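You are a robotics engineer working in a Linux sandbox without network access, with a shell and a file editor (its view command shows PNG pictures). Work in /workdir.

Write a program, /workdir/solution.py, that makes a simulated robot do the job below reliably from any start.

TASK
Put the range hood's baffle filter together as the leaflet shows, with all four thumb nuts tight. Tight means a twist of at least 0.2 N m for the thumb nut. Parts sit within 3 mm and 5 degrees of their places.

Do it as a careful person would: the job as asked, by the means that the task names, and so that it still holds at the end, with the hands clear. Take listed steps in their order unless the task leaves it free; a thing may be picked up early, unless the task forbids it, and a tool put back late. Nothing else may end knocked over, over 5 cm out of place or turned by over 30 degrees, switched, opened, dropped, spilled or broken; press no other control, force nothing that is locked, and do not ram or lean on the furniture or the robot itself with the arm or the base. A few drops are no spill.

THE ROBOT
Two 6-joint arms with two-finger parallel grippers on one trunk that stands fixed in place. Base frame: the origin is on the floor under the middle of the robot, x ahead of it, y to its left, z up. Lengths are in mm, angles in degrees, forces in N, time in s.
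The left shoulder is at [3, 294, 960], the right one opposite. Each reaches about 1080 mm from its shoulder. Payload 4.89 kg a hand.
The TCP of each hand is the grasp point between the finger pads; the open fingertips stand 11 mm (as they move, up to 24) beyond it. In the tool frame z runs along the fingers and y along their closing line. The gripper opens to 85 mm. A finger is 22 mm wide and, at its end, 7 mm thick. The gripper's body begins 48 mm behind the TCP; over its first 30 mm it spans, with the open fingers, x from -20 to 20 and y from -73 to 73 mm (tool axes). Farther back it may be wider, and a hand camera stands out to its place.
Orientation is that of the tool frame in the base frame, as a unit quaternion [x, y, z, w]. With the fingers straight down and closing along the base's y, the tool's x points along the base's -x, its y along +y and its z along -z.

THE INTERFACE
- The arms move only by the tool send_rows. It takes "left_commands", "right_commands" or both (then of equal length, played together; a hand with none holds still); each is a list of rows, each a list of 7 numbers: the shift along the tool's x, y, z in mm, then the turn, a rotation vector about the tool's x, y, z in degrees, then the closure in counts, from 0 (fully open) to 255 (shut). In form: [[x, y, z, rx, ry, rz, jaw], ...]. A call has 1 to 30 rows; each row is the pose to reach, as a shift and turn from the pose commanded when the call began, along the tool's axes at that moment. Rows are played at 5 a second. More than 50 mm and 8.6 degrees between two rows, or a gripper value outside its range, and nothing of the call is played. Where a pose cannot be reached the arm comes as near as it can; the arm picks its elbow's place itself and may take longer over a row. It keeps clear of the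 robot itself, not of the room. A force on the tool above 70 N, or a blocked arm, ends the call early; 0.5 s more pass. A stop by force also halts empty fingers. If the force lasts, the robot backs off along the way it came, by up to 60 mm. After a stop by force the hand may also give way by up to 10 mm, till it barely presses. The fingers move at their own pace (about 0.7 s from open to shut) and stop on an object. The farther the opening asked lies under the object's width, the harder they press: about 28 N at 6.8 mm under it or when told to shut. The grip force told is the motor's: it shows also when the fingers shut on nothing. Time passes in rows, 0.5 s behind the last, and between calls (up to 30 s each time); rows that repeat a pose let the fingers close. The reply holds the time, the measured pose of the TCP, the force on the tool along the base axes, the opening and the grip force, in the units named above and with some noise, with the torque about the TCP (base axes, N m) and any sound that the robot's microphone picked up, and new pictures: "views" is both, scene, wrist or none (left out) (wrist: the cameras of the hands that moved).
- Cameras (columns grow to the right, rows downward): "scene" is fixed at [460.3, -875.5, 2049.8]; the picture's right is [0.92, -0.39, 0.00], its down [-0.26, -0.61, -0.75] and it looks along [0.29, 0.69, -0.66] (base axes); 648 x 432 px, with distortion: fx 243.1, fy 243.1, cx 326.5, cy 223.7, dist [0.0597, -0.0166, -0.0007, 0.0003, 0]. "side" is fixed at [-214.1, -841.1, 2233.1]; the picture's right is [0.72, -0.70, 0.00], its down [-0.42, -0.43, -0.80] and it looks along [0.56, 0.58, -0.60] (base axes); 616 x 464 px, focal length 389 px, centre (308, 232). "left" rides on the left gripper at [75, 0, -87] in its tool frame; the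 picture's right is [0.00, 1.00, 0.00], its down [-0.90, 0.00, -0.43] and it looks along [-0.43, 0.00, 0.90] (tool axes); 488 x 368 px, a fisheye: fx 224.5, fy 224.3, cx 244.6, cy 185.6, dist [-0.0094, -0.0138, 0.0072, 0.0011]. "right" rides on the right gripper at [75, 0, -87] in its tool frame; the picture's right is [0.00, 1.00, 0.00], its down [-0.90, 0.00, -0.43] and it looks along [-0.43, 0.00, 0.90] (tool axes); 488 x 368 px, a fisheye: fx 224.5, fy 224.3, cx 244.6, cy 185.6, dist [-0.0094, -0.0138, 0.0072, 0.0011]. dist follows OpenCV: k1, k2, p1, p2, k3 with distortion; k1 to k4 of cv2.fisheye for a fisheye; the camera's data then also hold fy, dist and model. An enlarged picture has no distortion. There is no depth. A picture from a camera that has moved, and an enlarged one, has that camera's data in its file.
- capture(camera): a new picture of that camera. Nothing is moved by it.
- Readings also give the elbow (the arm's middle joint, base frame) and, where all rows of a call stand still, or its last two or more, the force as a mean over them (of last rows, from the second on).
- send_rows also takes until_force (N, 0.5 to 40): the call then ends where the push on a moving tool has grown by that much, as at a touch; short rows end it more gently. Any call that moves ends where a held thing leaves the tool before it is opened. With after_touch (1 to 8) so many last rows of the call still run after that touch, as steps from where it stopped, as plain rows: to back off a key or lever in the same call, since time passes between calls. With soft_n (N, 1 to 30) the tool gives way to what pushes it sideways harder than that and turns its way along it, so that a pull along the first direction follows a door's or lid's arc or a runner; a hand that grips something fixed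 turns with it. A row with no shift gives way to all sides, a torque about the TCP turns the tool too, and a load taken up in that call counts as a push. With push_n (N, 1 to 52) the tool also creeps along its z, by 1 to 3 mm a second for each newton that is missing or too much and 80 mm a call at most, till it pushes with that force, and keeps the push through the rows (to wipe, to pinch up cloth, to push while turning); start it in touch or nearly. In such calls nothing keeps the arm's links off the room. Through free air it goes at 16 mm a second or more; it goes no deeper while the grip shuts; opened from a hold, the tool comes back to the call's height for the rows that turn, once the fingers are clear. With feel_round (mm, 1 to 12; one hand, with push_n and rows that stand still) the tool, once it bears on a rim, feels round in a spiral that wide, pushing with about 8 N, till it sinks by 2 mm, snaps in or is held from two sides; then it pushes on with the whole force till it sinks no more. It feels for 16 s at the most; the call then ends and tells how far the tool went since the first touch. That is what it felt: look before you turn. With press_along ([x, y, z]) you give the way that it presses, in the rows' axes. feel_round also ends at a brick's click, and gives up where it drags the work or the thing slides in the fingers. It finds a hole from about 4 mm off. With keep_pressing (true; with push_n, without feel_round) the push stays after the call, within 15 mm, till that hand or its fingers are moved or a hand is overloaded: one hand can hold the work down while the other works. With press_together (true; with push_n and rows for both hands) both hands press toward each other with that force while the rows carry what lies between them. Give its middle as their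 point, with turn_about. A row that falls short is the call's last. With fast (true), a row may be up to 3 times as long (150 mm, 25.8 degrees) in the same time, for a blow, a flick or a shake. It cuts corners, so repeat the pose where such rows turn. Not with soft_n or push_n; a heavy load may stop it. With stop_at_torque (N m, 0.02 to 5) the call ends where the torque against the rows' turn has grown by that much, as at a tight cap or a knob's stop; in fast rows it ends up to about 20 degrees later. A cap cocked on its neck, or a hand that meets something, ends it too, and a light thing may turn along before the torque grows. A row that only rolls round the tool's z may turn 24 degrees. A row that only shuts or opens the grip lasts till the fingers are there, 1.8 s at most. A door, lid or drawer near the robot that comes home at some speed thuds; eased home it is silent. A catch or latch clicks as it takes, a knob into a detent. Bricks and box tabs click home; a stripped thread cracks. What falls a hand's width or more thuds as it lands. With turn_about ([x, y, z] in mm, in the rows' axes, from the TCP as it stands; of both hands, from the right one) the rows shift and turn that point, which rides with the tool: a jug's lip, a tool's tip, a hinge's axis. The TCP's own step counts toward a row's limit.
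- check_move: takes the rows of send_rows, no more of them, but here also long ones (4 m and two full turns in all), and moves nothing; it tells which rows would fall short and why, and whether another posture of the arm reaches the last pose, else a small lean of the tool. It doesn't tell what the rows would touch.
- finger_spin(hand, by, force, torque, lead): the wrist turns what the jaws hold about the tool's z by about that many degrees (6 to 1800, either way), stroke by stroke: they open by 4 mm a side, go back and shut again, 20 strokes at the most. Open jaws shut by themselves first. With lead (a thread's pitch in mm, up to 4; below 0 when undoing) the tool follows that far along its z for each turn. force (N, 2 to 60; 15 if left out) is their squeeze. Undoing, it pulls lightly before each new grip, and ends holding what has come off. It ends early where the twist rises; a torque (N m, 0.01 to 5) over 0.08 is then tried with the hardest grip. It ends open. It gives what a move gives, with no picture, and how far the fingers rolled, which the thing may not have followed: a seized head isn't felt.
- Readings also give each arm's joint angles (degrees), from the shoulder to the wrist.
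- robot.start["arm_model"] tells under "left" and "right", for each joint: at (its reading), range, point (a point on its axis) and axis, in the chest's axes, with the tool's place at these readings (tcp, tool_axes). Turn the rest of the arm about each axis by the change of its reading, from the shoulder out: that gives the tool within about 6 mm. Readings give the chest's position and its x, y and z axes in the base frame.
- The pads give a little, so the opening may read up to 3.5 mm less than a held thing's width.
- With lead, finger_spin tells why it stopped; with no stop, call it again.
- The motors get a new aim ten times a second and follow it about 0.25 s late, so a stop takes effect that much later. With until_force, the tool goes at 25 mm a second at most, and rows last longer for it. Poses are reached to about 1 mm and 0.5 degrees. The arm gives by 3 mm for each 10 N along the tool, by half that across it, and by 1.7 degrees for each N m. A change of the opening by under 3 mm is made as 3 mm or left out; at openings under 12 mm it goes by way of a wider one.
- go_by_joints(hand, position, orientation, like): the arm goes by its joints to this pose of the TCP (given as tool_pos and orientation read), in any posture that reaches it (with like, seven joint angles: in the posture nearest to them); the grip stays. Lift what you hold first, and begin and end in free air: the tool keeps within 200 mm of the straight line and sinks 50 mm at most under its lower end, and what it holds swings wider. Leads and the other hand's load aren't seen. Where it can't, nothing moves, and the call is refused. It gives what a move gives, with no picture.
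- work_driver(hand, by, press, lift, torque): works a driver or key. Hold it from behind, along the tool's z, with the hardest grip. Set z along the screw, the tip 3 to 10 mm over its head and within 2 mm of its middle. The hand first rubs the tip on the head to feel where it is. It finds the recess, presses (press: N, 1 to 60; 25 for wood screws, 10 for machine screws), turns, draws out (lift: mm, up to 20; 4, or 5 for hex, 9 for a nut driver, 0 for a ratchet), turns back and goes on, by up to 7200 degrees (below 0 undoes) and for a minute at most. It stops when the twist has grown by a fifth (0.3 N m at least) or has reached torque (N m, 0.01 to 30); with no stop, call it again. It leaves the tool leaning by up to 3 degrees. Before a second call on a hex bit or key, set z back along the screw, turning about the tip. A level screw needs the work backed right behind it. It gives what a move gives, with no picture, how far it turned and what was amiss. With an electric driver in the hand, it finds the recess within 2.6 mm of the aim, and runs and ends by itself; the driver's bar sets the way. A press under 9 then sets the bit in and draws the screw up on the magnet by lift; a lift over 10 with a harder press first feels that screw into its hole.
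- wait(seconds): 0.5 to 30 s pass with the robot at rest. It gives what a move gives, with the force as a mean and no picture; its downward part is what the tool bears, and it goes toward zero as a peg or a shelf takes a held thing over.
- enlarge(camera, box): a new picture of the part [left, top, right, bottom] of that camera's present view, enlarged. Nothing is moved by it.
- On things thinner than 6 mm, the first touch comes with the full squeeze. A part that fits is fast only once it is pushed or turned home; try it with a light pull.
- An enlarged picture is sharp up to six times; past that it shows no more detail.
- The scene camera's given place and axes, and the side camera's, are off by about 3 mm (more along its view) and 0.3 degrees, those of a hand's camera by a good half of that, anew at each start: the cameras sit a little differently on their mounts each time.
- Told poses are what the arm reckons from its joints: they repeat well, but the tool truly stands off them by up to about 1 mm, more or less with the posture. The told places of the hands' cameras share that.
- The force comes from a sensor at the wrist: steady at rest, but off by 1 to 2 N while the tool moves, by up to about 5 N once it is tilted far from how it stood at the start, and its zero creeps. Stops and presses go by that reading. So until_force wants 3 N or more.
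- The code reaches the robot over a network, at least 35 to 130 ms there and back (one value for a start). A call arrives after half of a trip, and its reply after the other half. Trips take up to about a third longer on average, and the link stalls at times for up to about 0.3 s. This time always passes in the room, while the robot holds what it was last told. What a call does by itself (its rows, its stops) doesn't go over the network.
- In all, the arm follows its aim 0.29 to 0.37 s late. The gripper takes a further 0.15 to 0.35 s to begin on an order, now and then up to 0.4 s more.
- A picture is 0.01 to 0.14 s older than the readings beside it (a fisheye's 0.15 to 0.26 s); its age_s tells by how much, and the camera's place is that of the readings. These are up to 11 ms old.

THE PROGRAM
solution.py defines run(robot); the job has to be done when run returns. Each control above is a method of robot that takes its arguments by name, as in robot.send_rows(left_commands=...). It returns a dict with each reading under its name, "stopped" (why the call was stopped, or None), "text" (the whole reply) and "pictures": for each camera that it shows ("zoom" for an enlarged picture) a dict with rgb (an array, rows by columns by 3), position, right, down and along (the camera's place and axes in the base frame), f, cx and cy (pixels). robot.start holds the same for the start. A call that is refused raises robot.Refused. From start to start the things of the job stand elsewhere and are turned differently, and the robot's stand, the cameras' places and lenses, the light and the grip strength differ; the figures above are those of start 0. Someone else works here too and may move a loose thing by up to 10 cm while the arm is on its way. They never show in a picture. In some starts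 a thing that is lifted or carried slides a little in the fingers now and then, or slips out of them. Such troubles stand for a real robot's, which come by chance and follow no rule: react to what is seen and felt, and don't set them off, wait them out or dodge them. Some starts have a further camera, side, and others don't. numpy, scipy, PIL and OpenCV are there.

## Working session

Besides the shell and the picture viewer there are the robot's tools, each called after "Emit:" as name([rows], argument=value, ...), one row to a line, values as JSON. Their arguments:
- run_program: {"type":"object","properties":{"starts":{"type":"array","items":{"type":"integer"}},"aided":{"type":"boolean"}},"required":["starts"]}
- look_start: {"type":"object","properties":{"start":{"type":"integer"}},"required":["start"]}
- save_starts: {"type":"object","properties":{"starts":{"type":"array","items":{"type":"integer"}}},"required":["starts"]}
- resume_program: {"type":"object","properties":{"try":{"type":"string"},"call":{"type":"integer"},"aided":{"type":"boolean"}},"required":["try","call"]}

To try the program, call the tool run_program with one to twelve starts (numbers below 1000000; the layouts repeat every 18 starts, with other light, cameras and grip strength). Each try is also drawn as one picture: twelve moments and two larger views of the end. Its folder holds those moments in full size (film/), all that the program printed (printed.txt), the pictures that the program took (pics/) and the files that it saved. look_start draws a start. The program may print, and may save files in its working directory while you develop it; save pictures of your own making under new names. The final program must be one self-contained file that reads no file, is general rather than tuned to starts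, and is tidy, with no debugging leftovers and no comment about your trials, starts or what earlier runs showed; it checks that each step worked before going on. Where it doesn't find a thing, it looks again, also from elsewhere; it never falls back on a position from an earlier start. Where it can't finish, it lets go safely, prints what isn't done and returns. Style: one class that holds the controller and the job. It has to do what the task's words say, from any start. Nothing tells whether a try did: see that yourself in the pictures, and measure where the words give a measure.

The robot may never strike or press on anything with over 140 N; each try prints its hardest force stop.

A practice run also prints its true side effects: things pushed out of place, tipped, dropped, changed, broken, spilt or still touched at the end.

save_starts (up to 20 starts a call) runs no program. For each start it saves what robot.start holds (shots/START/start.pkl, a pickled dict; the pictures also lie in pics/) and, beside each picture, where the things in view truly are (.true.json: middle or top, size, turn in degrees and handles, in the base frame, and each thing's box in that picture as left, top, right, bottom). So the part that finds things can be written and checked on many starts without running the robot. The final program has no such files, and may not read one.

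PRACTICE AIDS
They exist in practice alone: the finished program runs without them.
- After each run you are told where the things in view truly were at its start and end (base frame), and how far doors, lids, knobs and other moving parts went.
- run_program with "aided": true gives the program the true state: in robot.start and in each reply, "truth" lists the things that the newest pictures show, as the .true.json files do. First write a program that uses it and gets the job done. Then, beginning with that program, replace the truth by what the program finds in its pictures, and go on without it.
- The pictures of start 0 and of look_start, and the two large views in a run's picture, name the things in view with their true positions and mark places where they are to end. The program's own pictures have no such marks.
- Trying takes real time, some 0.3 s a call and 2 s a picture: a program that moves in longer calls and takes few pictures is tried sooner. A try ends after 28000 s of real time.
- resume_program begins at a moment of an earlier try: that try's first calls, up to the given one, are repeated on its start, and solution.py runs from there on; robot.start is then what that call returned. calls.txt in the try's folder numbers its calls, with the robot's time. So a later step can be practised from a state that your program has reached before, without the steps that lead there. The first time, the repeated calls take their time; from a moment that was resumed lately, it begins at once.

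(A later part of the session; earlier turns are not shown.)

Emit:
run_program(starts=[100,101,102,103,104,105,106,107,108,109,110,111])

```text
start 100: the program ran to its end; ended at 1353 s after 522 calls; force stops 0; side effects: none; picture: runs/029_start100/film.png
truly, at the start (base frame, mm): filter frame middle [817.0, -190.0, 763.0], turned -89.0 degrees; grease trough middle [716.0, 0.0, 747.0], turned -96.0 degrees; grease trough middle [712.0, 74.0, 747.0], turned -88.0 degrees; grease trough middle [660.0, 180.0, 747.0], turned -41.0 degrees; grease trough middle [890.0, -5.0, 747.0], turned -88.0 degrees; grease trough middle [894.0, 97.0, 747.0], turned 66.0 degrees; baffle cover middle [720.0, -387.0, 747.0], turned -79.0 degrees; baffle cover middle [687.0, -516.0, 747.0], turned -154.0 degrees; baffle cover middle [890.0, -375.0, 747.0], turned -88.0 degrees; baffle cover middle [907.0, -525.0, 747.0], turned -11.0 degrees; clamp bar middle [619.0, -199.0, 744.0], turned -86.0 degrees; clamp bar middle [697.0, -196.0, 744.0], turned -92.0 degrees; thumb nut middle [831.0, -547.0, 748.0], turned -171.0 degrees; thumb nut middle [839.0, -604.0, 748.0], turned -162.0 degrees; thumb nut middle [992.0, -500.0, 748.0], turned -36.0 degrees; thumb nut middle [1065.0, -413.0, 748.0], turned 127.0 degrees
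truly, at the end (base frame, mm): filter frame middle [814.0, -191.0, 763.0], turned -89.0 degrees; grease trough middle [815.0, -283.0, 752.0], turned -89.0 degrees; grease trough middle [815.0, -237.0, 752.0], turned -89.0 degrees; grease trough middle [812.0, -145.0, 752.0], turned -89.0 degrees; grease trough middle [813.0, -190.0, 752.0], turned -89.0 degrees; grease trough middle [812.0, -99.0, 752.0], turned 90.0 degrees; baffle cover middle [813.0, -168.0, 759.0], turned -89.0 degrees; baffle cover middle [814.0, -213.0, 759.0], turned -89.0 degrees; baffle cover middle [813.0, -121.0, 759.0], turned -89.0 degrees; baffle cover middle [814.0, -260.0, 759.0], turned -89.0 degrees; clamp bar middle [881.0, -190.0, 771.0], turned -89.0 degrees; clamp bar middle [746.0, -191.0, 771.0], turned -89.0 degrees; thumb nut middle [881.0, -68.0, 783.0], turned 179.0 degrees; thumb nut middle [747.0, -314.0, 783.0], turned 172.0 degrees; thumb nut middle [745.0, -69.0, 783.0], turned -64.0 degrees; thumb nut middle [883.0, -313.0, 783.0], turned 86.0 degrees
The filter is put together, and all four nuts are tight.

start 101: the program ran to its end; ended at 1357 s after 511 calls; force stops 0; side effects: none; picture: runs/029_start101/film.png
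truly, at the start (base frame, mm): filter frame middle [804.0, -193.0, 763.0], turned -85.0 degrees; grease trough middle [696.0, -4.0, 747.0], turned -88.0 degrees; grease trough middle [740.0, 89.0, 747.0], turned -96.0 degrees; grease trough middle [742.0, 182.0, 747.0], turned -104.0 degrees; grease trough middle [893.0, -7.0, 747.0], turned -93.0 degrees; grease trough middle [979.0, 127.0, 747.0], turned 106.0 degrees; baffle cover middle [710.0, -375.0, 747.0], turned -91.0 degrees; baffle cover middle [759.0, -486.0, 747.0], turned -84.0 degrees; baffle cover middle [898.0, -382.0, 747.0], turned -97.0 degrees; baffle cover middle [950.0, -507.0, 747.0], turned 85.0 degrees; clamp bar middle [654.0, -194.0, 744.0], turned -92.0 degrees; clamp bar middle [601.0, -232.0, 744.0], turned -93.0 degrees; thumb nut middle [634.0, -434.0, 748.0], turned -112.0 degrees; thumb nut middle [853.0, -586.0, 748.0], turned -25.0 degrees; thumb nut middle [729.0, -564.0, 748.0], turned 75.0 degrees; thumb nut middle [1069.0, -565.0, 748.0], turned 76.0 degrees
truly, at the end (base frame, mm): filter frame middle [801.0, -192.0, 763.0], turned -86.0 degrees; grease trough middle [808.0, -284.0, 752.0], turned -85.0 degrees; grease trough middle [804.0, -238.0, 752.0], turned -85.0 degrees; grease trough middle [797.0, -147.0, 752.0], turned -86.0 degrees; grease trough middle [800.0, -193.0, 752.0], turned -86.0 degrees; grease trough middle [794.0, -101.0, 752.0], turned 94.0 degrees; baffle cover middle [794.0, -123.0, 759.0], turned -86.0 degrees; baffle cover middle [802.0, -214.0, 759.0], turned -86.0 degrees; baffle cover middle [798.0, -169.0, 759.0], turned -86.0 degrees; baffle cover middle [805.0, -261.0, 759.0], turned 94.0 degrees; clamp bar middle [732.0, -197.0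, 771.0], turned -85.0 degrees; clamp bar middle [868.0, -187.0, 771.0], turned -86.0 degrees; thumb nut middle [859.0, -65.0, 783.0], turned -132.0 degrees; thumb nut middle [723.0, -75.0, 783.0], turned -15.0 degrees; thumb nut middle [742.0, -320.0, 783.0], turned 53.0 degrees; thumb nut middle [878.0, -309.0, 783.0], turned 54.0 degrees
The filter is put together, and all four nuts are tight.

start 102: the program ran to its end; ended at 1513 s after 549 calls; force stops 0; side effects: none; picture: runs/029_start102/film.png
truly, at the start (base frame, mm): filter frame middle [823.0, -187.0, 763.0], turned -91.0 degrees; grease trough middle [710.0, -5.0, 747.0], turned -89.0 degrees; grease trough middle [710.0, 62.0, 747.0], turned -92.0 degrees; grease trough middle [700.0, 152.0, 747.0], turned -84.0 degrees; grease trough middle [907.0, -3.0, 747.0], turned -100.0 degrees; grease trough middle [919.0, 107.0, 747.0], turned 96.0 degrees; baffle cover middle [640.0, -309.0, 747.0], turned -180.0 degrees; baffle cover middle [702.0, -431.0, 747.0], turned -94.0 degrees; baffle cover middle [905.0, -384.0, 747.0], turned -88.0 degrees; baffle cover middle [890.0, -469.0, 747.0], turned -85.0 degrees; clamp bar middle [609.0, -60.0, 744.0], turned -92.0 degrees; clamp bar middle [698.0, -187.0, 744.0], turned -88.0 degrees; thumb nut middle [715.0, -492.0, 748.0], turned -134.0 degrees; thumb nut middle [936.0, -531.0, 748.0], turned -85.0 degrees; thumb nut middle [727.0, -359.0, 748.0], turned -5.0 degrees; thumb nut middle [1033.0, -487.0, 748.0], turned -64.0 degrees
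truly, at the end (base frame, mm): filter frame middle [819.0, -187.0, 763.0], turned -91.0 degrees; grease trough middle [818.0, -279.0, 752.0], turned -91.0 degrees; grease trough middle [818.0, -233.0, 752.0], turned -91.0 degrees; grease trough middle [819.0, -187.0, 752.0], turned -91.0 degrees; grease trough middle [818.0, -141.0, 752.0], turned -91.0 degrees; grease trough middle [819.0, -95.0, 752.0], turned 89.0 degrees; baffle cover middle [818.0, -255.0, 759.0], turned -91.0 degrees; baffle cover middle [818.0, -164.0, 759.0], turned -90.0 degrees; baffle cover middle [820.0, -119.0, 759.0], turned -91.0 degrees; baffle cover middle [818.0, -209.0, 759.0], turned -90.0 degrees; clamp bar middle [887.0, -187.0, 771.0], turned 90.0 degrees; clamp bar middle [751.0, -186.0, 771.0], turned -91.0 degrees; thumb nut middle [750.0, -309.0, 783.0], turned -161.0 degrees; thumb nut middle [752.0, -64.0, 783.0], turned -95.0 degrees; thumb nut middle [888.0, -65.0, 783.0], turned -33.0 degrees; thumb nut middle [886.0, -310.0, 783.0], turned -91.0 degrees
The filter is put together, and all four nuts are tight.

start 103: the program ran to its end; ended at 1381 s after 523 calls; force stops 0; side effects: none; picture: runs/029_start103/film.png
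truly, at the start (base frame, mm): filter frame middle [858.0, -179.0, 763.0], turned -94.0 degrees; grease trough middle [710.0, -5.0, 747.0], turned -89.0 degrees; grease trough middle [889.0, 32.0, 747.0], turned 69.0 degrees; grease trough middle [700.0, 199.0, 747.0], turned -80.0 degrees; grease trough middle [916.0, 189.0, 747.0], turned -106.0 degrees; grease trough middle [737.0, 116.0, 747.0], turned 89.0 degrees; baffle cover middle [692.0, -375.0, 747.0], turned -86.0 degrees; baffle cover middle [695.0, -522.0, 747.0], turned -4.0 degrees; baffle cover middle [861.0, -372.0, 747.0], turned -85.0 degrees; baffle cover middle [901.0, -443.0, 747.0], turned -93.0 degrees; clamp bar middle [635.0, -178.0, 744.0], turned -85.0 degrees; clamp bar middle [692.0, -202.0, 744.0], turned -86.0 degrees; thumb nut middle [637.0, -506.0, 748.0], turned -177.0 degrees; thumb nut middle [883.0, -518.0, 748.0], turned -149.0 degrees; thumb nut middle [817.0, -563.0, 748.0], turned -127.0 degrees; thumb nut middle [943.0, -594.0, 748.0], turned -114.0 degrees
truly, at the end (base frame, mm): filter frame middle [830.0, -186.0, 763.0], turned -83.0 degrees; grease trough middle [842.0, -277.0, 752.0], turned -83.0 degrees; grease trough middle [835.0, -232.0, 752.0], turned 97.0 degrees; grease trough middle [825.0, -140.0, 752.0], turned -83.0 degrees; grease trough middle [820.0, -94.0, 752.0], turned -83.0 degrees; grease trough middle [830.0, -186.0, 752.0], turned 97.0 degrees; baffle cover middle [833.0, -208.0, 759.0], turned -83.0 degrees; baffle cover middle [839.0, -254.0, 759.0], turned -83.0 degrees; baffle cover middle [822.0, -117.0, 759.0], turned -83.0 degrees; baffle cover middle [828.0, -162.0, 759.0], turned -83.0 degrees; clamp bar middle [898.0, -177.0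, 771.0], turned -83.0 degrees; clamp bar middle [762.0, -195.0, 771.0], turned -83.0 degrees; thumb nut middle [778.0, -316.0, 783.0], turned 166.0 degrees; thumb nut middle [882.0, -56.0, 783.0], turned -137.0 degrees; thumb nut middle [747.0, -73.0, 783.0], turned -145.0 degrees; thumb nut middle [913.0, -299.0, 783.0], turned -133.0 degrees
The filter is put together, and all four nuts are tight.

start 104: the program ran to its end; ended at 1319 s after 500 calls; force stops 0; side effects: none; picture: runs/029_start104/film.png
truly, at the start (base frame, mm): filter frame middle [840.0, -190.0, 763.0], turned -80.0 degrees; grease trough middle [685.0, -1.0, 747.0], turned -95.0 degrees; grease trough middle [678.0, 66.0, 747.0], turned -92.0 degrees; grease trough middle [685.0, 191.0, 747.0], turned -86.0 degrees; grease trough middle [934.0, 148.0, 747.0], turned -70.0 degrees; grease trough middle [878.0, -1.0, 747.0], turned -93.0 degrees; baffle cover middle [689.0, -379.0, 747.0], turned -92.0 degrees; baffle cover middle [709.0, -486.0, 747.0], turned 137.0 degrees; baffle cover middle [897.0, -376.0, 747.0], turned -91.0 degrees; baffle cover middle [961.0, -456.0, 747.0], turned -67.0 degrees; clamp bar middle [649.0, -187.0, 744.0], turned -95.0 degrees; clamp bar middle [701.0, -176.0, 744.0], turned -88.0 degrees; thumb nut middle [848.0, -580.0, 748.0], turned 87.0 degrees; thumb nut middle [827.0, -497.0, 748.0], turned -53.0 degrees; thumb nut middle [746.0, -591.0, 748.0], turned 10.0 degrees; thumb nut middle [902.0, -564.0, 748.0], turned -143.0 degrees
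truly, at the end (base frame, mm): filter frame middle [836.0, -191.0, 763.0], turned -80.0 degrees; grease trough middle [852.0, -282.0, 752.0], turned -80.0 degrees; grease trough middle [844.0, -236.0, 752.0], turned -80.0 degrees; grease trough middle [828.0, -146.0, 752.0], turned -80.0 degrees; grease trough middle [820.0, -100.0, 752.0], turned -80.0 degrees; grease trough middle [836.0, -192.0, 752.0], turned -80.0 degrees; baffle cover middle [832.0, -169.0, 759.0], turned -80.0 degrees; baffle cover middle [848.0, -259.0, 759.0], turned 100.0 degrees; baffle cover middle [824.0, -124.0, 759.0], turned -80.0 degrees; baffle cover middle [840.0, -214.0, 759.0], turned -80.0 degrees; clamp bar middle [904.0, -179.0, 771.0], turned -80.0 degrees; clamp bar middle [770.0, -202.0, 771.0], turned -80.0 degrees; thumb nut middle [925.0, -300.0, 783.0], turned 101.0 degrees; thumb nut middle [882.0, -59.0, 783.0], turned -66.0 degrees; thumb nut middle [748.0, -82.0, 783.0], turned -5.0 degrees; thumb nut middle [791.0, -324.0, 783.0], turned -174.0 degrees
The filter is put together, and all four nuts are tight.

start 105: the program ran to its end; ended at 1350 s after 506 calls; force stops 0; side effects: none; picture: runs/029_start105/film.png
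truly, at the start (base frame, mm): filter frame middle [820.0, -180.0, 763.0], turned -92.0 degrees; grease trough middle [684.0, -8.0, 747.0], turned -89.0 degrees; grease trough middle [719.0, 150.0, 747.0], turned -162.0 degrees; grease trough middle [935.0, 168.0, 747.0], turned 98.0 degrees; grease trough middle [890.0, -5.0, 747.0], turned -88.0 degrees; grease trough middle [954.0, 62.0, 747.0], turned -100.0 degrees; baffle cover middle [720.0, -385.0, 747.0], turned -92.0 degrees; baffle cover middle [679.0, -446.0, 747.0], turned -94.0 degrees; baffle cover middle [671.0, -521.0, 747.0], turned -76.0 degrees; baffle cover middle [856.0, -485.0, 747.0], turned -85.0 degrees; clamp bar middle [632.0, -198.0, 744.0], turned -86.0 degrees; clamp bar middle [694.0, -203.0, 744.0], turned -90.0 degrees; thumb nut middle [758.0, -594.0, 748.0], turned -135.0 degrees; thumb nut middle [937.0, -542.0, 748.0], turned -178.0 degrees; thumb nut middle [693.0, -593.0, 748.0], turned 83.0 degrees; thumb nut middle [921.0, -402.0, 748.0], turned 122.0 degrees
truly, at the end (base frame, mm): filter frame middle [817.0, -180.0, 763.0], turned -93.0 degrees; grease trough middle [816.0, -180.0, 752.0], turned -93.0 degrees; grease trough middle [815.0, -225.0, 752.0], turned -93.0 degrees; grease trough middle [821.0, -88.0, 752.0], turned 88.0 degrees; grease trough middle [812.0, -272.0, 752.0], turned -92.0 degrees; grease trough middle [819.0, -135.0, 752.0], turned -93.0 degrees; baffle cover middle [820.0, -110.0, 759.0], turned -93.0 degrees; baffle cover middle [818.0, -156.0, 759.0], turned -93.0 degrees; baffle cover middle [813.0, -248.0, 759.0], turned -93.0 degrees; baffle cover middle [815.0, -202.0, 759.0], turned -93.0 degrees; clamp bar middle [885.0, -182.0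, 771.0], turned -92.0 degrees; clamp bar middle [749.0, -177.0, 771.0], turned -93.0 degrees; thumb nut middle [754.0, -55.0, 783.0], turned -149.0 degrees; thumb nut middle [743.0, -299.0, 783.0], turned -175.0 degrees; thumb nut middle [879.0, -305.0, 783.0], turned 70.0 degrees; thumb nut middle [890.0, -61.0, 783.0], turned 109.0 degrees
The filter is put together, and all four nuts are tight.

start 106: the program ran to its end; ended at 1413 s after 523 calls; force stops 0; side effects: none; picture: runs/029_start106/film.png
truly, at the start (base frame, mm): filter frame middle [820.0, -194.0, 763.0], turned -99.0 degrees; grease trough middle [686.0, -7.0, 747.0], turned -93.0 degrees; grease trough middle [719.0, 54.0, 747.0], turned -91.0 degrees; grease trough middle [782.0, 169.0, 747.0], turned 54.0 degrees; grease trough middle [895.0, -6.0, 747.0], turned -88.0 degrees; grease trough middle [901.0, 71.0, 747.0], turned -90.0 degrees; baffle cover middle [700.0, -394.0, 747.0], turned -94.0 degrees; baffle cover middle [762.0, -498.0, 747.0], turned -93.0 degrees; baffle cover middle [962.0, -384.0, 747.0], turned -93.0 degrees; baffle cover middle [682.0, -588.0, 747.0], turned 86.0 degrees; clamp bar middle [628.0, -200.0, 744.0], turned -93.0 degrees; clamp bar middle [685.0, -191.0, 744.0], turned -92.0 degrees; thumb nut middle [946.0, -596.0, 748.0], turned -95.0 degrees; thumb nut middle [996.0, -444.0, 748.0], turned 105.0 degrees; thumb nut middle [895.0, -526.0, 748.0], turned -41.0 degrees; thumb nut middle [655.0, -479.0, 748.0], turned -175.0 degrees
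truly, at the end (base frame, mm): filter frame middle [810.0, -194.0, 763.0], turned -97.0 degrees; grease trough middle [799.0, -286.0, 752.0], turned -97.0 degrees; grease trough middle [823.0, -103.0, 752.0], turned -97.0 degrees; grease trough middle [817.0, -148.0, 752.0], turned 83.0 degrees; grease trough middle [804.0, -240.0, 752.0], turned -97.0 degrees; grease trough middle [810.0, -195.0, 752.0], turned -97.0 degrees; baffle cover middle [820.0, -125.0, 759.0], turned -98.0 degrees; baffle cover middle [808.0, -216.0, 759.0], turned -97.0 degrees; baffle cover middle [814.0, -172.0, 759.0], turned -98.0 degrees; baffle cover middle [801.0, -262.0, 759.0], turned 83.0 degrees; clamp bar middle [878.0, -203.0, 771.0], turned -98.0 degrees; clamp bar middle [742.0, -186.0, 771.0], turned -97.0 degrees; thumb nut middle [759.0, -64.0, 783.0], turned -114.0 degrees; thumb nut middle [862.0, -324.0, 783.0], turned 88.0 degrees; thumb nut middle [727.0, -307.0, 783.0], turned -57.0 degrees; thumb nut middle [894.0, -81.0, 783.0], turned 167.0 degrees
The filter is put together, and all four nuts are tight.

start 107: the program ran to its end; ended at 1387 s after 520 calls; force stops 0; side effects: none; picture: runs/029_start107/film.png
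truly, at the start (base frame, mm): filter frame middle [825.0, -192.0, 763.0], turned -88.0 degrees; grease trough middle [715.0, -14.0, 747.0], turned -89.0 degrees; grease trough middle [714.0, 64.0, 747.0], turned -91.0 degrees; grease trough middle [741.0, 170.0, 747.0], turned 124.0 degrees; grease trough middle [904.0, 17.0, 747.0], turned -95.0 degrees; grease trough middle [929.0, 116.0, 747.0], turned 76.0 degrees; baffle cover middle [618.0, -264.0, 747.0], turned 173.0 degrees; baffle cover middle [684.0, -466.0, 747.0], turned 14.0 degrees; baffle cover middle [861.0, -412.0, 747.0], turned 76.0 degrees; baffle cover middle [996.0, -520.0, 747.0], turned 118.0 degrees; clamp bar middle [602.0, -26.0, 744.0], turned 93.0 degrees; clamp bar middle [679.0, -186.0, 744.0], turned -87.0 degrees; thumb nut middle [705.0, -587.0, 748.0], turned -82.0 degrees; thumb nut middle [790.0, -587.0, 748.0], turned 115.0 degrees; thumb nut middle [773.0, -508.0, 748.0], turned -3.0 degrees; thumb nut middle [881.0, -484.0, 748.0], turned -56.0 degrees
truly, at the end (base frame, mm): filter frame middle [820.0, -193.0, 763.0], turned -88.0 degrees; grease trough middle [823.0, -285.0, 752.0], turned -88.0 degrees; grease trough middle [821.0, -239.0, 752.0], turned -88.0 degrees; grease trough middle [820.0, -193.0, 752.0], turned 92.0 degrees; grease trough middle [818.0, -148.0, 752.0], turned -88.0 degrees; grease trough middle [817.0, -101.0, 752.0], turned 92.0 degrees; baffle cover middle [821.0, -216.0, 759.0], turned 92.0 degrees; baffle cover middle [819.0, -169.0, 759.0], turned 92.0 degrees; baffle cover middle [818.0, -123.0, 759.0], turned 92.0 degrees; baffle cover middle [822.0, -262.0, 759.0], turned 92.0 degrees; clamp bar middle [888.0, -190.0, 771.0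], turned 92.0 degrees; clamp bar middle [752.0, -194.0, 771.0], turned -88.0 degrees; thumb nut middle [892.0, -313.0, 783.0], turned -104.0 degrees; thumb nut middle [748.0, -73.0, 783.0], turned 91.0 degrees; thumb nut middle [756.0, -318.0, 783.0], turned -27.0 degrees; thumb nut middle [884.0, -68.0, 783.0], turned -65.0 degrees
The filter is put together, and all four nuts are tight.

start 108: the program ran to its end; ended at 1339 s after 513 calls; force stops 0; side effects: none; picture: runs/029_start108/film.png
truly, at the start (base frame, mm): filter frame middle [856.0, -181.0, 763.0], turned 95.0 degrees; grease trough middle [698.0, -3.0, 747.0], turned -93.0 degrees; grease trough middle [710.0, 62.0, 747.0], turned -92.0 degrees; grease trough middle [720.0, 152.0, 747.0], turned -116.0 degrees; grease trough middle [883.0, 4.0, 747.0], turned -82.0 degrees; grease trough middle [858.0, 134.0, 747.0], turned 165.0 degrees; baffle cover middle [738.0, -364.0, 747.0], turned -91.0 degrees; baffle cover middle [695.0, -428.0, 747.0], turned -85.0 degrees; baffle cover middle [785.0, -562.0, 747.0], turned -81.0 degrees; baffle cover middle [888.0, -428.0, 747.0], turned -95.0 degrees; clamp bar middle [622.0, -185.0, 744.0], turned -89.0 degrees; clamp bar middle [701.0, -177.0, 744.0], turned -83.0 degrees; thumb nut middle [710.0, -486.0, 748.0], turned 149.0 degrees; thumb nut middle [645.0, -546.0, 748.0], turned -91.0 degrees; thumb nut middle [956.0, -596.0, 748.0], turned 23.0 degrees; thumb nut middle [949.0, -513.0, 748.0], turned -76.0 degrees
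truly, at the end (base frame, mm): filter frame middle [838.0, -186.0, 763.0], turned 101.0 degrees; grease trough middle [855.0, -276.0, 752.0], turned -79.0 degrees; grease trough middle [830.0, -140.0, 752.0], turned -79.0 degrees; grease trough middle [847.0, -231.0, 752.0], turned -79.0 degrees; grease trough middle [837.0, -186.0, 752.0], turned -79.0 degrees; grease trough middle [821.0, -95.0, 752.0], turned 101.0 degrees; baffle cover middle [834.0, -163.0, 759.0], turned -79.0 degrees; baffle cover middle [843.0, -208.0, 759.0], turned -79.0 degrees; baffle cover middle [851.0, -253.0, 759.0], turned -79.0 degrees; baffle cover middle [826.0, -118.0, 759.0], turned -79.0 degrees; clamp bar middle [905.0, -173.0, 771.0], turned -79.0 degrees; clamp bar middle [770.0, -200.0, 771.0], turned -79.0 degrees; thumb nut middle [881.0, -53.0, 783.0], turned 136.0 degrees; thumb nut middle [748.0, -78.0, 783.0], turned -106.0 degrees; thumb nut middle [928.0, -293.0, 783.0], turned 26.0 degrees; thumb nut middle [794.0, -319.0, 783.0], turned -88.0 degrees
The filter is put together, and all four nuts are tight.

start 109: the program ran to its end; ended at 1397 s after 523 calls; force stops 0; side effects: none; picture: runs/029_start109/film.png
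truly, at the start (base frame, mm): filter frame middle [812.0, -198.0, 763.0], turned -91.0 degrees; grease trough middle [735.0, 6.0, 747.0], turned -91.0 degrees; grease trough middle [714.0, 101.0, 747.0], turned -101.0 degrees; grease trough middle [677.0, 180.0, 747.0], turned -84.0 degrees; grease trough middle [906.0, 176.0, 747.0], turned -75.0 degrees; grease trough middle [905.0, 82.0, 747.0], turned -95.0 degrees; baffle cover middle [694.0, -386.0, 747.0], turned -88.0 degrees; baffle cover middle [753.0, -477.0, 747.0], turned -115.0 degrees; baffle cover middle [908.0, -382.0, 747.0], turned -82.0 degrees; baffle cover middle [920.0, -593.0, 747.0], turned 91.0 degrees; clamp bar middle [606.0, -98.0, 744.0], turned 88.0 degrees; clamp bar middle [693.0, -183.0, 744.0], turned -90.0 degrees; thumb nut middle [713.0, -560.0, 748.0], turned -18.0 degrees; thumb nut middle [649.0, -296.0, 748.0], turned -14.0 degrees; thumb nut middle [1047.0, -470.0, 748.0], turned 70.0 degrees; thumb nut middle [641.0, -575.0, 748.0], turned -21.0 degrees
truly, at the end (base frame, mm): filter frame middle [809.0, -198.0, 763.0], turned -91.0 degrees; grease trough middle [807.0, -290.0, 752.0], turned -91.0 degrees; grease trough middle [808.0, -198.0, 752.0], turned -91.0 degrees; grease trough middle [808.0, -244.0, 752.0], turned -91.0 degrees; grease trough middle [810.0, -106.0, 752.0], turned -91.0 degrees; grease trough middle [809.0, -152.0, 752.0], turned -91.0 degrees; baffle cover middle [809.0, -175.0, 759.0], turned -91.0 degrees; baffle cover middle [807.0, -220.0, 759.0], turned -91.0 degrees; baffle cover middle [810.0, -129.0, 759.0], turned -91.0 degrees; baffle cover middle [807.0, -266.0, 759.0], turned 89.0 degrees; clamp bar middle [876.0, -199.0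, 771.0], turned 89.0 degrees; clamp bar middle [741.0, -196.0, 771.0], turned -91.0 degrees; thumb nut middle [738.0, -319.0, 783.0], turned -45.0 degrees; thumb nut middle [879.0, -77.0, 783.0], turned -42.0 degrees; thumb nut middle [874.0, -322.0, 783.0], turned 44.0 degrees; thumb nut middle [743.0, -74.0, 783.0], turned -47.0 degrees
truly, parts that move: end drawer slides from 0 (shut) to 360 (open) mm: 0 at the start, 0 to 0 on the way, 0 at the end
The filter is put together, and all four nuts are tight.

start 110: the program ran to its end; ended at 1509 s after 563 calls; force stops 0; side effects: none; picture: runs/029_start110/film.png
truly, at the start (base frame, mm): filter frame middle [886.0, -241.0, 763.0], turned -95.0 degrees; grease trough middle [773.0, -61.0, 747.0], turned -88.0 degrees; grease trough middle [750.0, 41.0, 747.0], turned -107.0 degrees; grease trough middle [858.0, 139.0, 747.0], turned 90.0 degrees; grease trough middle [941.0, -25.0, 747.0], turned -92.0 degrees; grease trough middle [1008.0, 59.0, 747.0], turned 91.0 degrees; baffle cover middle [760.0, -425.0, 747.0], turned -91.0 degrees; baffle cover middle [743.0, -508.0, 747.0], turned -88.0 degrees; baffle cover middle [962.0, -423.0, 747.0], turned -89.0 degrees; baffle cover middle [885.0, -564.0, 747.0], turned -172.0 degrees; clamp bar middle [699.0, -251.0, 744.0], turned -96.0 degrees; clamp bar middle [747.0, -247.0, 744.0], turned -90.0 degrees; thumb nut middle [997.0, -628.0, 748.0], turned 80.0 degrees; thumb nut middle [706.0, -619.0, 748.0], turned -163.0 degrees; thumb nut middle [717.0, -570.0, 748.0], turned -101.0 degrees; thumb nut middle [810.0, -566.0, 748.0], turned -171.0 degrees
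truly, at the end (base frame, mm): filter frame middle [855.0, -247.0, 763.0], turned -82.0 degrees; grease trough middle [866.0, -338.0, 752.0], turned -82.0 degrees; grease trough middle [861.0, -293.0, 752.0], turned -82.0 degrees; grease trough middle [849.0, -202.0, 752.0], turned 98.0 degrees; grease trough middle [854.0, -247.0, 752.0], turned -82.0 degrees; grease trough middle [843.0, -156.0, 752.0], turned 97.0 degrees; baffle cover middle [852.0, -224.0, 759.0], turned -83.0 degrees; baffle cover middle [858.0, -270.0, 759.0], turned -83.0 degrees; baffle cover middle [846.0, -178.0, 759.0], turned -83.0 degrees; baffle cover middle [863.0, -316.0, 759.0], turned -82.0 degrees; clamp bar middle [922.0, -239.0, 771.0], turned -83.0 degrees; clamp bar middle [787.0, -257.0, 771.0], turned -82.0 degrees; thumb nut middle [938.0, -359.0, 783.0], turned 93.0 degrees; thumb nut middle [771.0, -135.0, 783.0], turned 179.0 degrees; thumb nut middle [804.0, -378.0, 783.0], turned -117.0 degrees; thumb nut middle [906.0, -117.0, 783.0], turned 173.0 degrees
The filter is put together, and all four nuts are tight.

start 111: the program ran to its end; ended at 1380 s after 512 calls; force stops 0; side effects: none; picture: runs/029_start111/film.png
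truly, at the start (base frame, mm): filter frame middle [822.0, -151.0, 763.0], turned -89.0 degrees; grease trough middle [716.0, 29.0, 747.0], turned -83.0 degrees; grease trough middle [716.0, 99.0, 747.0], turned -86.0 degrees; grease trough middle [695.0, 192.0, 747.0], turned -63.0 degrees; grease trough middle [889.0, 44.0, 747.0], turned -96.0 degrees; grease trough middle [924.0, 143.0, 747.0], turned -71.0 degrees; baffle cover middle [690.0, -334.0, 747.0], turned -86.0 degrees; baffle cover middle [700.0, -428.0, 747.0], turned -88.0 degrees; baffle cover middle [875.0, -325.0, 747.0], turned -88.0 degrees; baffle cover middle [896.0, -413.0, 747.0], turned -85.0 degrees; clamp bar middle [633.0, -152.0, 744.0], turned -100.0 degrees; clamp bar middle [708.0, -148.0, 744.0], turned -91.0 degrees; thumb nut middle [639.0, -545.0, 748.0], turned 107.0 degrees; thumb nut middle [929.0, -515.0, 748.0], turned -147.0 degrees; thumb nut middle [822.0, -511.0, 748.0], turned -131.0 degrees; thumb nut middle [717.0, -507.0, 748.0], turned 8.0 degrees
truly, at the end (base frame, mm): filter frame middle [811.0, -154.0, 763.0], turned -86.0 degrees; grease trough middle [818.0, -246.0, 752.0], turned -86.0 degrees; grease trough middle [811.0, -153.0, 752.0], turned -86.0 degrees; grease trough middle [814.0, -200.0, 752.0], turned -86.0 degrees; grease trough middle [807.0, -107.0, 752.0], turned -86.0 degrees; grease trough middle [805.0, -62.0, 752.0], turned -86.0 degrees; baffle cover middle [807.0, -84.0, 759.0], turned -86.0 degrees; baffle cover middle [816.0, -222.0, 759.0], turned -86.0 degrees; baffle cover middle [812.0, -176.0, 759.0], turned -86.0 degrees; baffle cover middle [809.0, -131.0, 759.0], turned -87.0 degrees; clamp bar middle [742.0, -159.0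, 771.0], turned -86.0 degrees; clamp bar middle [879.0, -148.0, 771.0], turned -86.0 degrees; thumb nut middle [734.0, -36.0, 783.0], turned 70.0 degrees; thumb nut middle [887.0, -271.0, 783.0], turned -152.0 degrees; thumb nut middle [752.0, -281.0, 783.0], turned -136.0 degrees; thumb nut middle [870.0, -27.0, 783.0], turned -4.0 degrees
The filter is put together, and all four nuts are tight.
```

```bash
cd /workdir && python3 sm.py 029 && ls runs/029_start110 | head -40 && grep -h "stop_at_torque': 0.[23]" runs/029_*/log.txt | cut -c1-230 | head -12
```

```text
029_start100 |0 p i-0 |1 p i4 |2 p i3 |3 p i4 |4 Sr p i4 |5 p i-0 |6 p i2 |7 p i3 |8 p i3 |9 p d(0.75 -0.3,-1.6) i-0 |10 p d(0.74 0.4,-1.7) i0 |11 p i6 |12 p i5 |13 r p i6 |14 r p i6 |15 t 1346.2 views 124
029_start101 |0 p i-0 |1 p i3 |2 p i3 |3 p i4 |4 Sr p i4 |5 p i0 |6 p i2 |7 p i3 |8 p i2 |9 p d(0.7 -0.6,-2.1) i-2 |10 p d(0.63 -0.3,-1.6) i0 |11 p i6 |12 p i6 |13 p i6 |14 r p d(0.65 1.4,-1.1) i6 |15 t 1350.8 views 120
029_start102 |0 p i0 |1 p i3 |2 p i3 |3 p i3 |4 Sr p i4 |5 p i0 |6 p i3 |7 p i3 |8 p i2 |9 p d(0.76 -0.1,-2.1) i-2 |10 p d(0.76 0.0,-2.0) i4 f4.2 f16.3 F0.23 R F0.36 TROUBLE@93 p d(0.79 -0.0,-2.0) i-2 |11 p i6 |12 p i6 |13 p i6 |14 r p i6 |15 t 1506.4 views 133
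029_start103 |0 p i-0 |1 p u0.22 <nograsp@19> u0.18 p d(0.57 1.4,0.0) i3 |2 p d(0.64 1.4,-0.4) i3 |3 p i3 |4 Sr p i4 |5 p i0 |6 p i3 |7 p i2 |8 p i2 |9 p i0 |10 p i-0 |11 PULL p STOP@96 TROUBLE@97 p i6 |12 p i6 |13 p i6 |14 p i6 |15 t 1374.5 views 126
029_start104 f-1.56 |0 p i0 |1 p i3 |2 p i3 |3 p i3 |4 Sr p i4 |5 p i0 |6 p i3 |7 p i2 |8 p i2 |9 p d(0.71 -0.0,-2.7) i-3 |10 p d(0.69 -0.2,-2.4) i-3 |11 p i5 |12 p i6 |13 p d(0.61 1.6,-1.3) i4 |14 p d(0.64 0.9,-1.3) i6 |15 t 1312.2 views 116
029_start105 |0 p i-0 |1 p i3 |2 p i4 |3 Sr p i3 |4 Sr p i4 |5 p i0 |6 p i3 |7 p i2 |8 p i3 |9 p d(0.73 -0.1,-1.4) i0 |10 p d(0.75 0.0,-1.6) i0 |11 p i6 |12 p i6 |13 p i6 |14 p i6 |15 t 1343.2 views 117
029_start106 |0 p i0 |1 p u0.1 <nograsp@19> p i2 |2 p i3 |3 Sr p i4 |4 p i3 |5 p i0 |6 p i2 |7 p i2 |8 p i3 |9 p d(0.75 -0.2,-1.7) i-0 |10 p d(0.76 -0.3,-2.1) i-2 |11 PULL p i6 |12 p i6 |13 p i6 |14 r p i6 |15 t 1406.9 views 123
029_start107 |0 p i0 |1 p i6 TROUBLE@23 p i3 |2 p i4 |3 p i3 |4 Sr p i4 |5 p i0 |6 p i3 |7 p i2 |8 p i2 |9 p d(0.76 0.0,-1.3) i0 |10 p d(0.74 -0.3,-2.0) i-2 |11 p i6 |12 p i6 |13 p i6 |14 p i6 |15 t 1380.3 views 123
029_start108 |0 p i0 |1 p u0.06 <nograsp@19> p i3 |2 p i4 |3 p i4 |4 Sr u0.09 p i3 |5 p i0 |6 p i3 |7 p i3 |8 p i2 |9 p d(0.72 -0.6,-1.8) i-2 |10 p d(0.75 -0.0,-2.2) i-2 |11 PULL p i6 |12 p i6 |13 p i6 |14 p i6 |15 t 1332.2 views 120
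029_start109 |0 p i0 |1 p u0.07 <nograsp@19> p i3 |2 p i3 |3 Sr p i5 |4 Sr p i5 |5 p i-0 |6 p i2 |7 p i2 |8 p i2 |9 p d(0.76 0.2,-2.3) i-2 |10 p d(0.74 -0.2,-2.1) i-2 |11 p i6 |12 p i6 |13 p d(0.65 0.9,-1.4) i6 |14 r p <round 8.4@122> STOP@122 i5 |15 t 1390.7 views 123
029_start110 |0 p i-0 |1 p i4 |2 p i4 |3 p i3 |4 Sr p i4 |5 p STOP@49 F0.51 p STOP@55 F0.52 p i3 TROUBLE@64 p i-0 |6 p i2 |7 p i3 |8 p i2 |9 p d(0.78 0.1,-1.9) i-2 |10 p d(0.78 -0.1,-1.8) i-1 |11 PULL p i6 |12 p u0.06 <nograsp@117> u0.07 p i6 |13 p i6 |14 r p i6 |15 t 1503.2 views 143
029_start111 |0 p i0 |1 p u0.07 <nograsp@19> p i4 |2 p i3 |3 p i2 |4 Sr p i4 |5 p i-0 |6 p i3 |7 p i3 |8 p i3 |9 p d(0.78 -0.1,-1.3) i-0 |10 p d(0.78 -0.1,-1.6) i0 |11 PULL p i6 |12 p i6 |13 p i6 |14 p i6 |15 t 1372.6 views 119
calls.txt
film
film.png
fits.pkl
log.txt
pics
printed.txt
solution.py
state0.pkl
state1.pkl
state10.pkl
state11.pkl
state12.pkl
state13.pkl
state14.pkl
state15.pkl
state2.pkl
state3.pkl
state4.pkl
state5.pkl
state6.pkl
state7.pkl
state8.pkl
state9.pkl
views
 roll 60 {'stop_at_torque': 0.3} [880.5 -67.5 804. 70.5 0.1 0.1] [-0.1, 0.6, 0.4] [-0.17, -0.01, -0.06] 26.3 stopped in row 7 (right hand): the torque grew by the amount asked; the commanded pose is now the measured one 818.0 
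 roll 60 {'stop_at_torque': 0.3} [ 747.3 -314.6 805. 65.3 -0.4 -0. ] [1.4, 0.2, -0.3] [-0.02, 0.01, -0.21] 26.0 stopped in row 9 (right hand): the torque grew by the amount asked; the commanded pose is now the measured one 971.4 
 roll 60 {'stop_at_torque': 0.3} [744.6 -69.3 804.4 67.7 -0.1 -0.2] [0.7, -0.1, -0.3] [0.01, 0.06, -0.1] 26.3 stopped in row 8 (right hand): the torque grew by the amount asked; the commanded pose is now the measured one 1150.2 
 roll 60 {'stop_at_torque': 0.3} [ 882.9 -313.1 804.5 69.9 0.2 -0.1] [-0.3, -0.3, -0.2] [0.06, -0.01, -0.25] 26.0 stopped in row 7 (right hand): the torque grew by the amount asked; the commanded pose is now the measured one 1330.
 roll 60 {'stop_at_torque': 0.3} [859.8 -64.4 804.6 63.9 -0.2 -0. ] [-0.5, 0.3, 0.9] [-0.12, -0.04, -0.27] 25.9 stopped in row 12 (right hand): the torque grew by the amount asked; the commanded pose is now the measured one 830.3 
 roll 60 {'stop_at_torque': 0.3} [ 744. -320. 804.3 69.2 0.1 -0.1] [2.6, 1.0, 0.4] [-0.07, 0.16, -0.27] 25.9 stopped in row 9 (right hand): the torque grew by the amount asked; the commanded pose is now the measured one 989.7 
 roll 60 {'stop_at_torque': 0.3} [724. -75.7 804. 70.5 0.3 -0. ] [-0.4, 0.1, 1.6] [-0.12, 0.09, -0.26] 26.9 stopped in row 9 (right hand): the torque grew by the amount asked; the commanded pose is now the measured one 1147.3 
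 roll 60 {'stop_at_torque': 0.3} [ 878.5 -309.6 804.5 83.5 -0.1 0.4] [-0.9, -0.4, 1.0] [-0.06, -0.13, -0.23] 26.9 stopped in row 4 (right hand): the torque grew by the amount asked; the commanded pose is now the measured one 1333.
 roll 60 {'stop_at_torque': 0.3} [889.6 -65.3 804.1 68.5 -0.5 0.1] [0.1, 0.4, 0.2] [-0.02, -0.02, -0.18] 26.4 stopped in row 7 (right hand): the torque grew by the amount asked; the commanded pose is now the measured one 988.0 
 roll 60 {'stop_at_torque': 0.3} [ 749.6 -308. 804.8 63.2 -0.1 0.1] [-0.6, 0.9, 0.6] [-0.14, -0.2, -0.22] 25.9 stopped in row 9 (right hand): the torque grew by the amount asked; the commanded pose is now the measured one 1145.7 
 roll 60 {'stop_at_torque': 0.3} [752.2 -63. 804.1 70.2 0.1 -0.1] [-0.2, 0.2, 0.5] [0.08, 0.18, -0.25] 25.9 stopped in row 7 (right hand): the torque grew by the amount asked; the commanded pose is now the measured one 1305.9 
 roll 60 {'stop_at_torque': 0.3} [ 885.7 -309.9 804.6 70.9 0.3 0.1] [0.6, 0.0, 0.5] [0.03, 0.09, -0.17] 26.4 stopped in row 7 (right hand): the torque grew by the amount asked; the commanded pose is now the measured one 1489.4 
```

View /workdir/runs/029_start110/film.png

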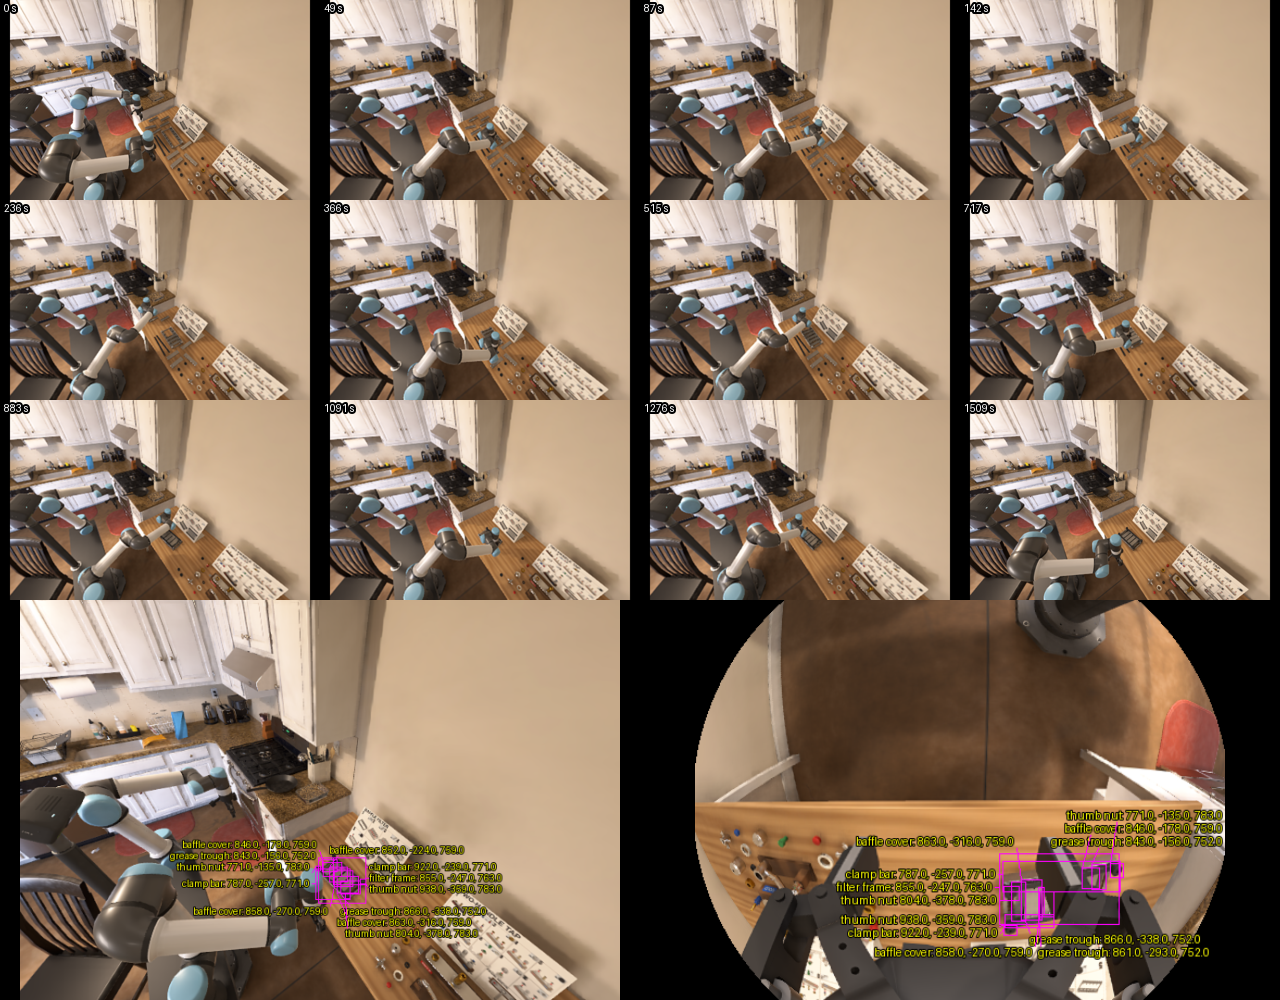

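```bash
cd /workdir && f=runs/029_start103/log.txt; n=$(grep -n "^pick nut" $f | head -1 | cut -d: -f1); sed -n "$n,$((n+42))p" $f | cut -c1-260
```

```text
pick nut seat [-0. 0. 27.1 -0. 0. 0. ] 0.1 [ 882.03 -518.93 739.24 0. 0. -0.02]
 move right [ 882. -518.9 821.4 90. 0. 0. ] miss [ 0.27 -0.07 -0.12 -0. -0.16 -0.35] F [-1.2, 0.1, 0.2] T [0.02, -0.17, 0.01] w 35.6 0.0 None 731.5 
 move right [ 882. -518.9 788.4 90. 0. 0. ] miss [ 0.37 -0.37 -0.02 -0. -0.16 0.14] F [-1.0, -0.1, 0.0] T [0.05, -0.13, 0.0] w 35.6 0.1 None 733.2 
 view 94
 under 0.67 0.6 [ 0.22 0.21 0.04 0. -0. -0.14]
 move right [ 882. -518.9 766.4 90. 0. 0. ] miss [ 0.27 -0.47 -0.52 -0. -0.16 0.14] F [-1.4, 0.0, 0.2] T [0.04, -0.2, 0.0] w 35.6 0.0 None 734.9 
 move right [ 882.2 -519. 766.5 89.9 0. 0. ] miss [ 0.19 -0.33 -0.57 -0. -0.11 0.1 ] F [-1.3, -0.1, 0.4] T [0.05, -0.18, 0.02] w 26.8 19.3 None 736.6 
 view 95
 under 0.6 0.54 [ 0.3 -0.48 0.05 -0. -0.01 -0.15]
 move right [ 882.3 -519.1 831.1 89.9 0.1 0. ] miss [-0.27 0.57 0.1 -0. -0.08 0.07] F [-1.0, -0.6, -0.5] T [0.1, -0.14, -0.01] w 26.8 19.4 None 738.8 
 view 96
 slid 0.71 0.66 [ 0.25 -0.13 0.15] believed [[0.003, -1.0, -0.0, 881.7102], [1.0, 0.003, -0.0, -518.2316], [0.0, 0.0, 1.0, 803.1418]]
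 move right [882.9 -57. 831.1 92.1 0.2 0. ] miss [307.05 63.32 0.13 -0.09 0.57 1.79] F [-1.3, -0.6, 0.2] T [0.12, -0.19, 0.0] w 18.4 0.0 stopped in row 9 (right hand): the held thing left the tool; the commanded pose is now the measured one 741.2 
NOTE recover
 move right [ 831. -366.2 864.2 90.3 -0.4 0.1] miss [ 0.29 0.4 0.54 0. -0.16 -0. ] F [-1.5, 0.3, -1.0] T [-0.01, -0.2, -0.01] w 18.4 0.0 None 742.1 
 move right [ 843.6 -403.9 899.2 -0. 0. 0. ] miss [ 0.03 -0.25 0.44 -0.11 0.11 0.11] F [-1.3, 0.4, 0.1] T [-0.04, -0.19, -0.01] w 84.8 0.2 None 746.8 
 view 97
 seen nut 0.97 0.7 0.65 [ 815.33 -563.11 739.53 -0. -0. -0.02]
 seen nut 0.96 0.67 0.48 [ 829.58 -433.82 740.1 -0. -0. -0.04]
 seen nut 0.93 0.71 0.61 [ 942.36 -596.2 738.71 -0. -0. 0.01]
TROUBLE
 move right [ 810.7 -186.9 879.2 7.1 0. 0. ] miss [0.46 0.08 0.44 0. 0. 0. ] F [-1.3, 0.0, 0.4] T [0.02, -0.19, 0.01] w 84.8 0.1 None 751.6 
 view 98
 seen nut 0.92 0.74 0.71 [ 830.16 -433.72 739.55 -0.01 -0. -0. ]
 frame 0.61 [ 1.13 -0.2 -0.02 0.04 -0.02 -0.51]
 move right [ 830.2 -433.7 864.2 90. 0. 0. ] miss [ 0.78 -0.24 -0.06 0.24 0.08 -0. ] F [-0.9, -0.2, -0.2] T [0.06, -0.11, 0.0] w 84.8 0.1 None 758.2 
 view 99
 seen nut 1.0 0.65 0.61 [ 815.97 -563.14 740.19 -0. 0. -0.03]
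 seen nut 0.99 0.67 0.68 [ 830.7 -434.01 739.4 -0. -0. -0.01]
 seen nut 0.83 0.7 0.62 [ 941.95 -595.09 739.26 0. 0. 0.02]
 seen nut 0.81 0.73 0.69 [ 635.65 -506.7 739.83 0. -0. -0.01]
pick nut seat [-0. 0. 27.1 -0. 0. 0. ] 0.1 [ 830.7 -434.01 739.24 0. 0. -0.01]
 move right [ 830.7 -434. 821.4 90. 0. 0. ] miss [-0.21 -0.4 -0.12 -0. 0. -0.01] F [-1.0, -0.4, 0.4] T [0.06, -0.14, 0.01] w 35.2 0.1 None 762.0 
 move right [ 830.7 -434. 788.4 90. 0. 0. ] miss [-0.21 0. 0.08 -0. 0. -0.01] F [-1.2, 0.0, 0.8] T [0.03, -0.15, 0.02] w 35.2 0.1 None 763.7 
 view 100
 under 0.67 0.63 [ 0.18 -0.03 0.03 -0. 0.01 -0.13]
 move right [ 830.7 -434. 766.4 90. 0. 0. ] miss [-0.21 -0.1 -0.02 -0.16 0. -0.01] F [-1.4, -0.1, 0.1] T [0.05, -0.2, 0.0] w 35.2 0.1 None 765.4 
 move right [ 830.7 -433.9 766.4 90. -0. 0. ] miss [-0.15 -0.07 -0.02 0.05 0. -0.01] F [-1.0, -0.4, -0.1] T [0.07, -0.15, 0.0] w 26.8 19.3 None 767.1 
 view 101
 under 0.6 0.52 [ 0.14 -0.19 0.03 -0. -0. -0.11]
 move right [ 830.8 -433.9 830.4 90. -0. 0. ] miss [ 0.1 -0.15 0.3 -0.13 0. -0. ] F [-0.5, -0.5, -1.0] T [0.1, -0.08, -0.01] w 26.8 19.5 None 769.2 
 view 102
 slid 0.7 0.68 [ 0.16 0.08 -0. ] believed [[0.002, -1.0, 0.0028, 830.9139], [1.0, 0.002, 0.0, -434.0652], [-0.0, 0.0028, 1.0, 802.9417]]
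```

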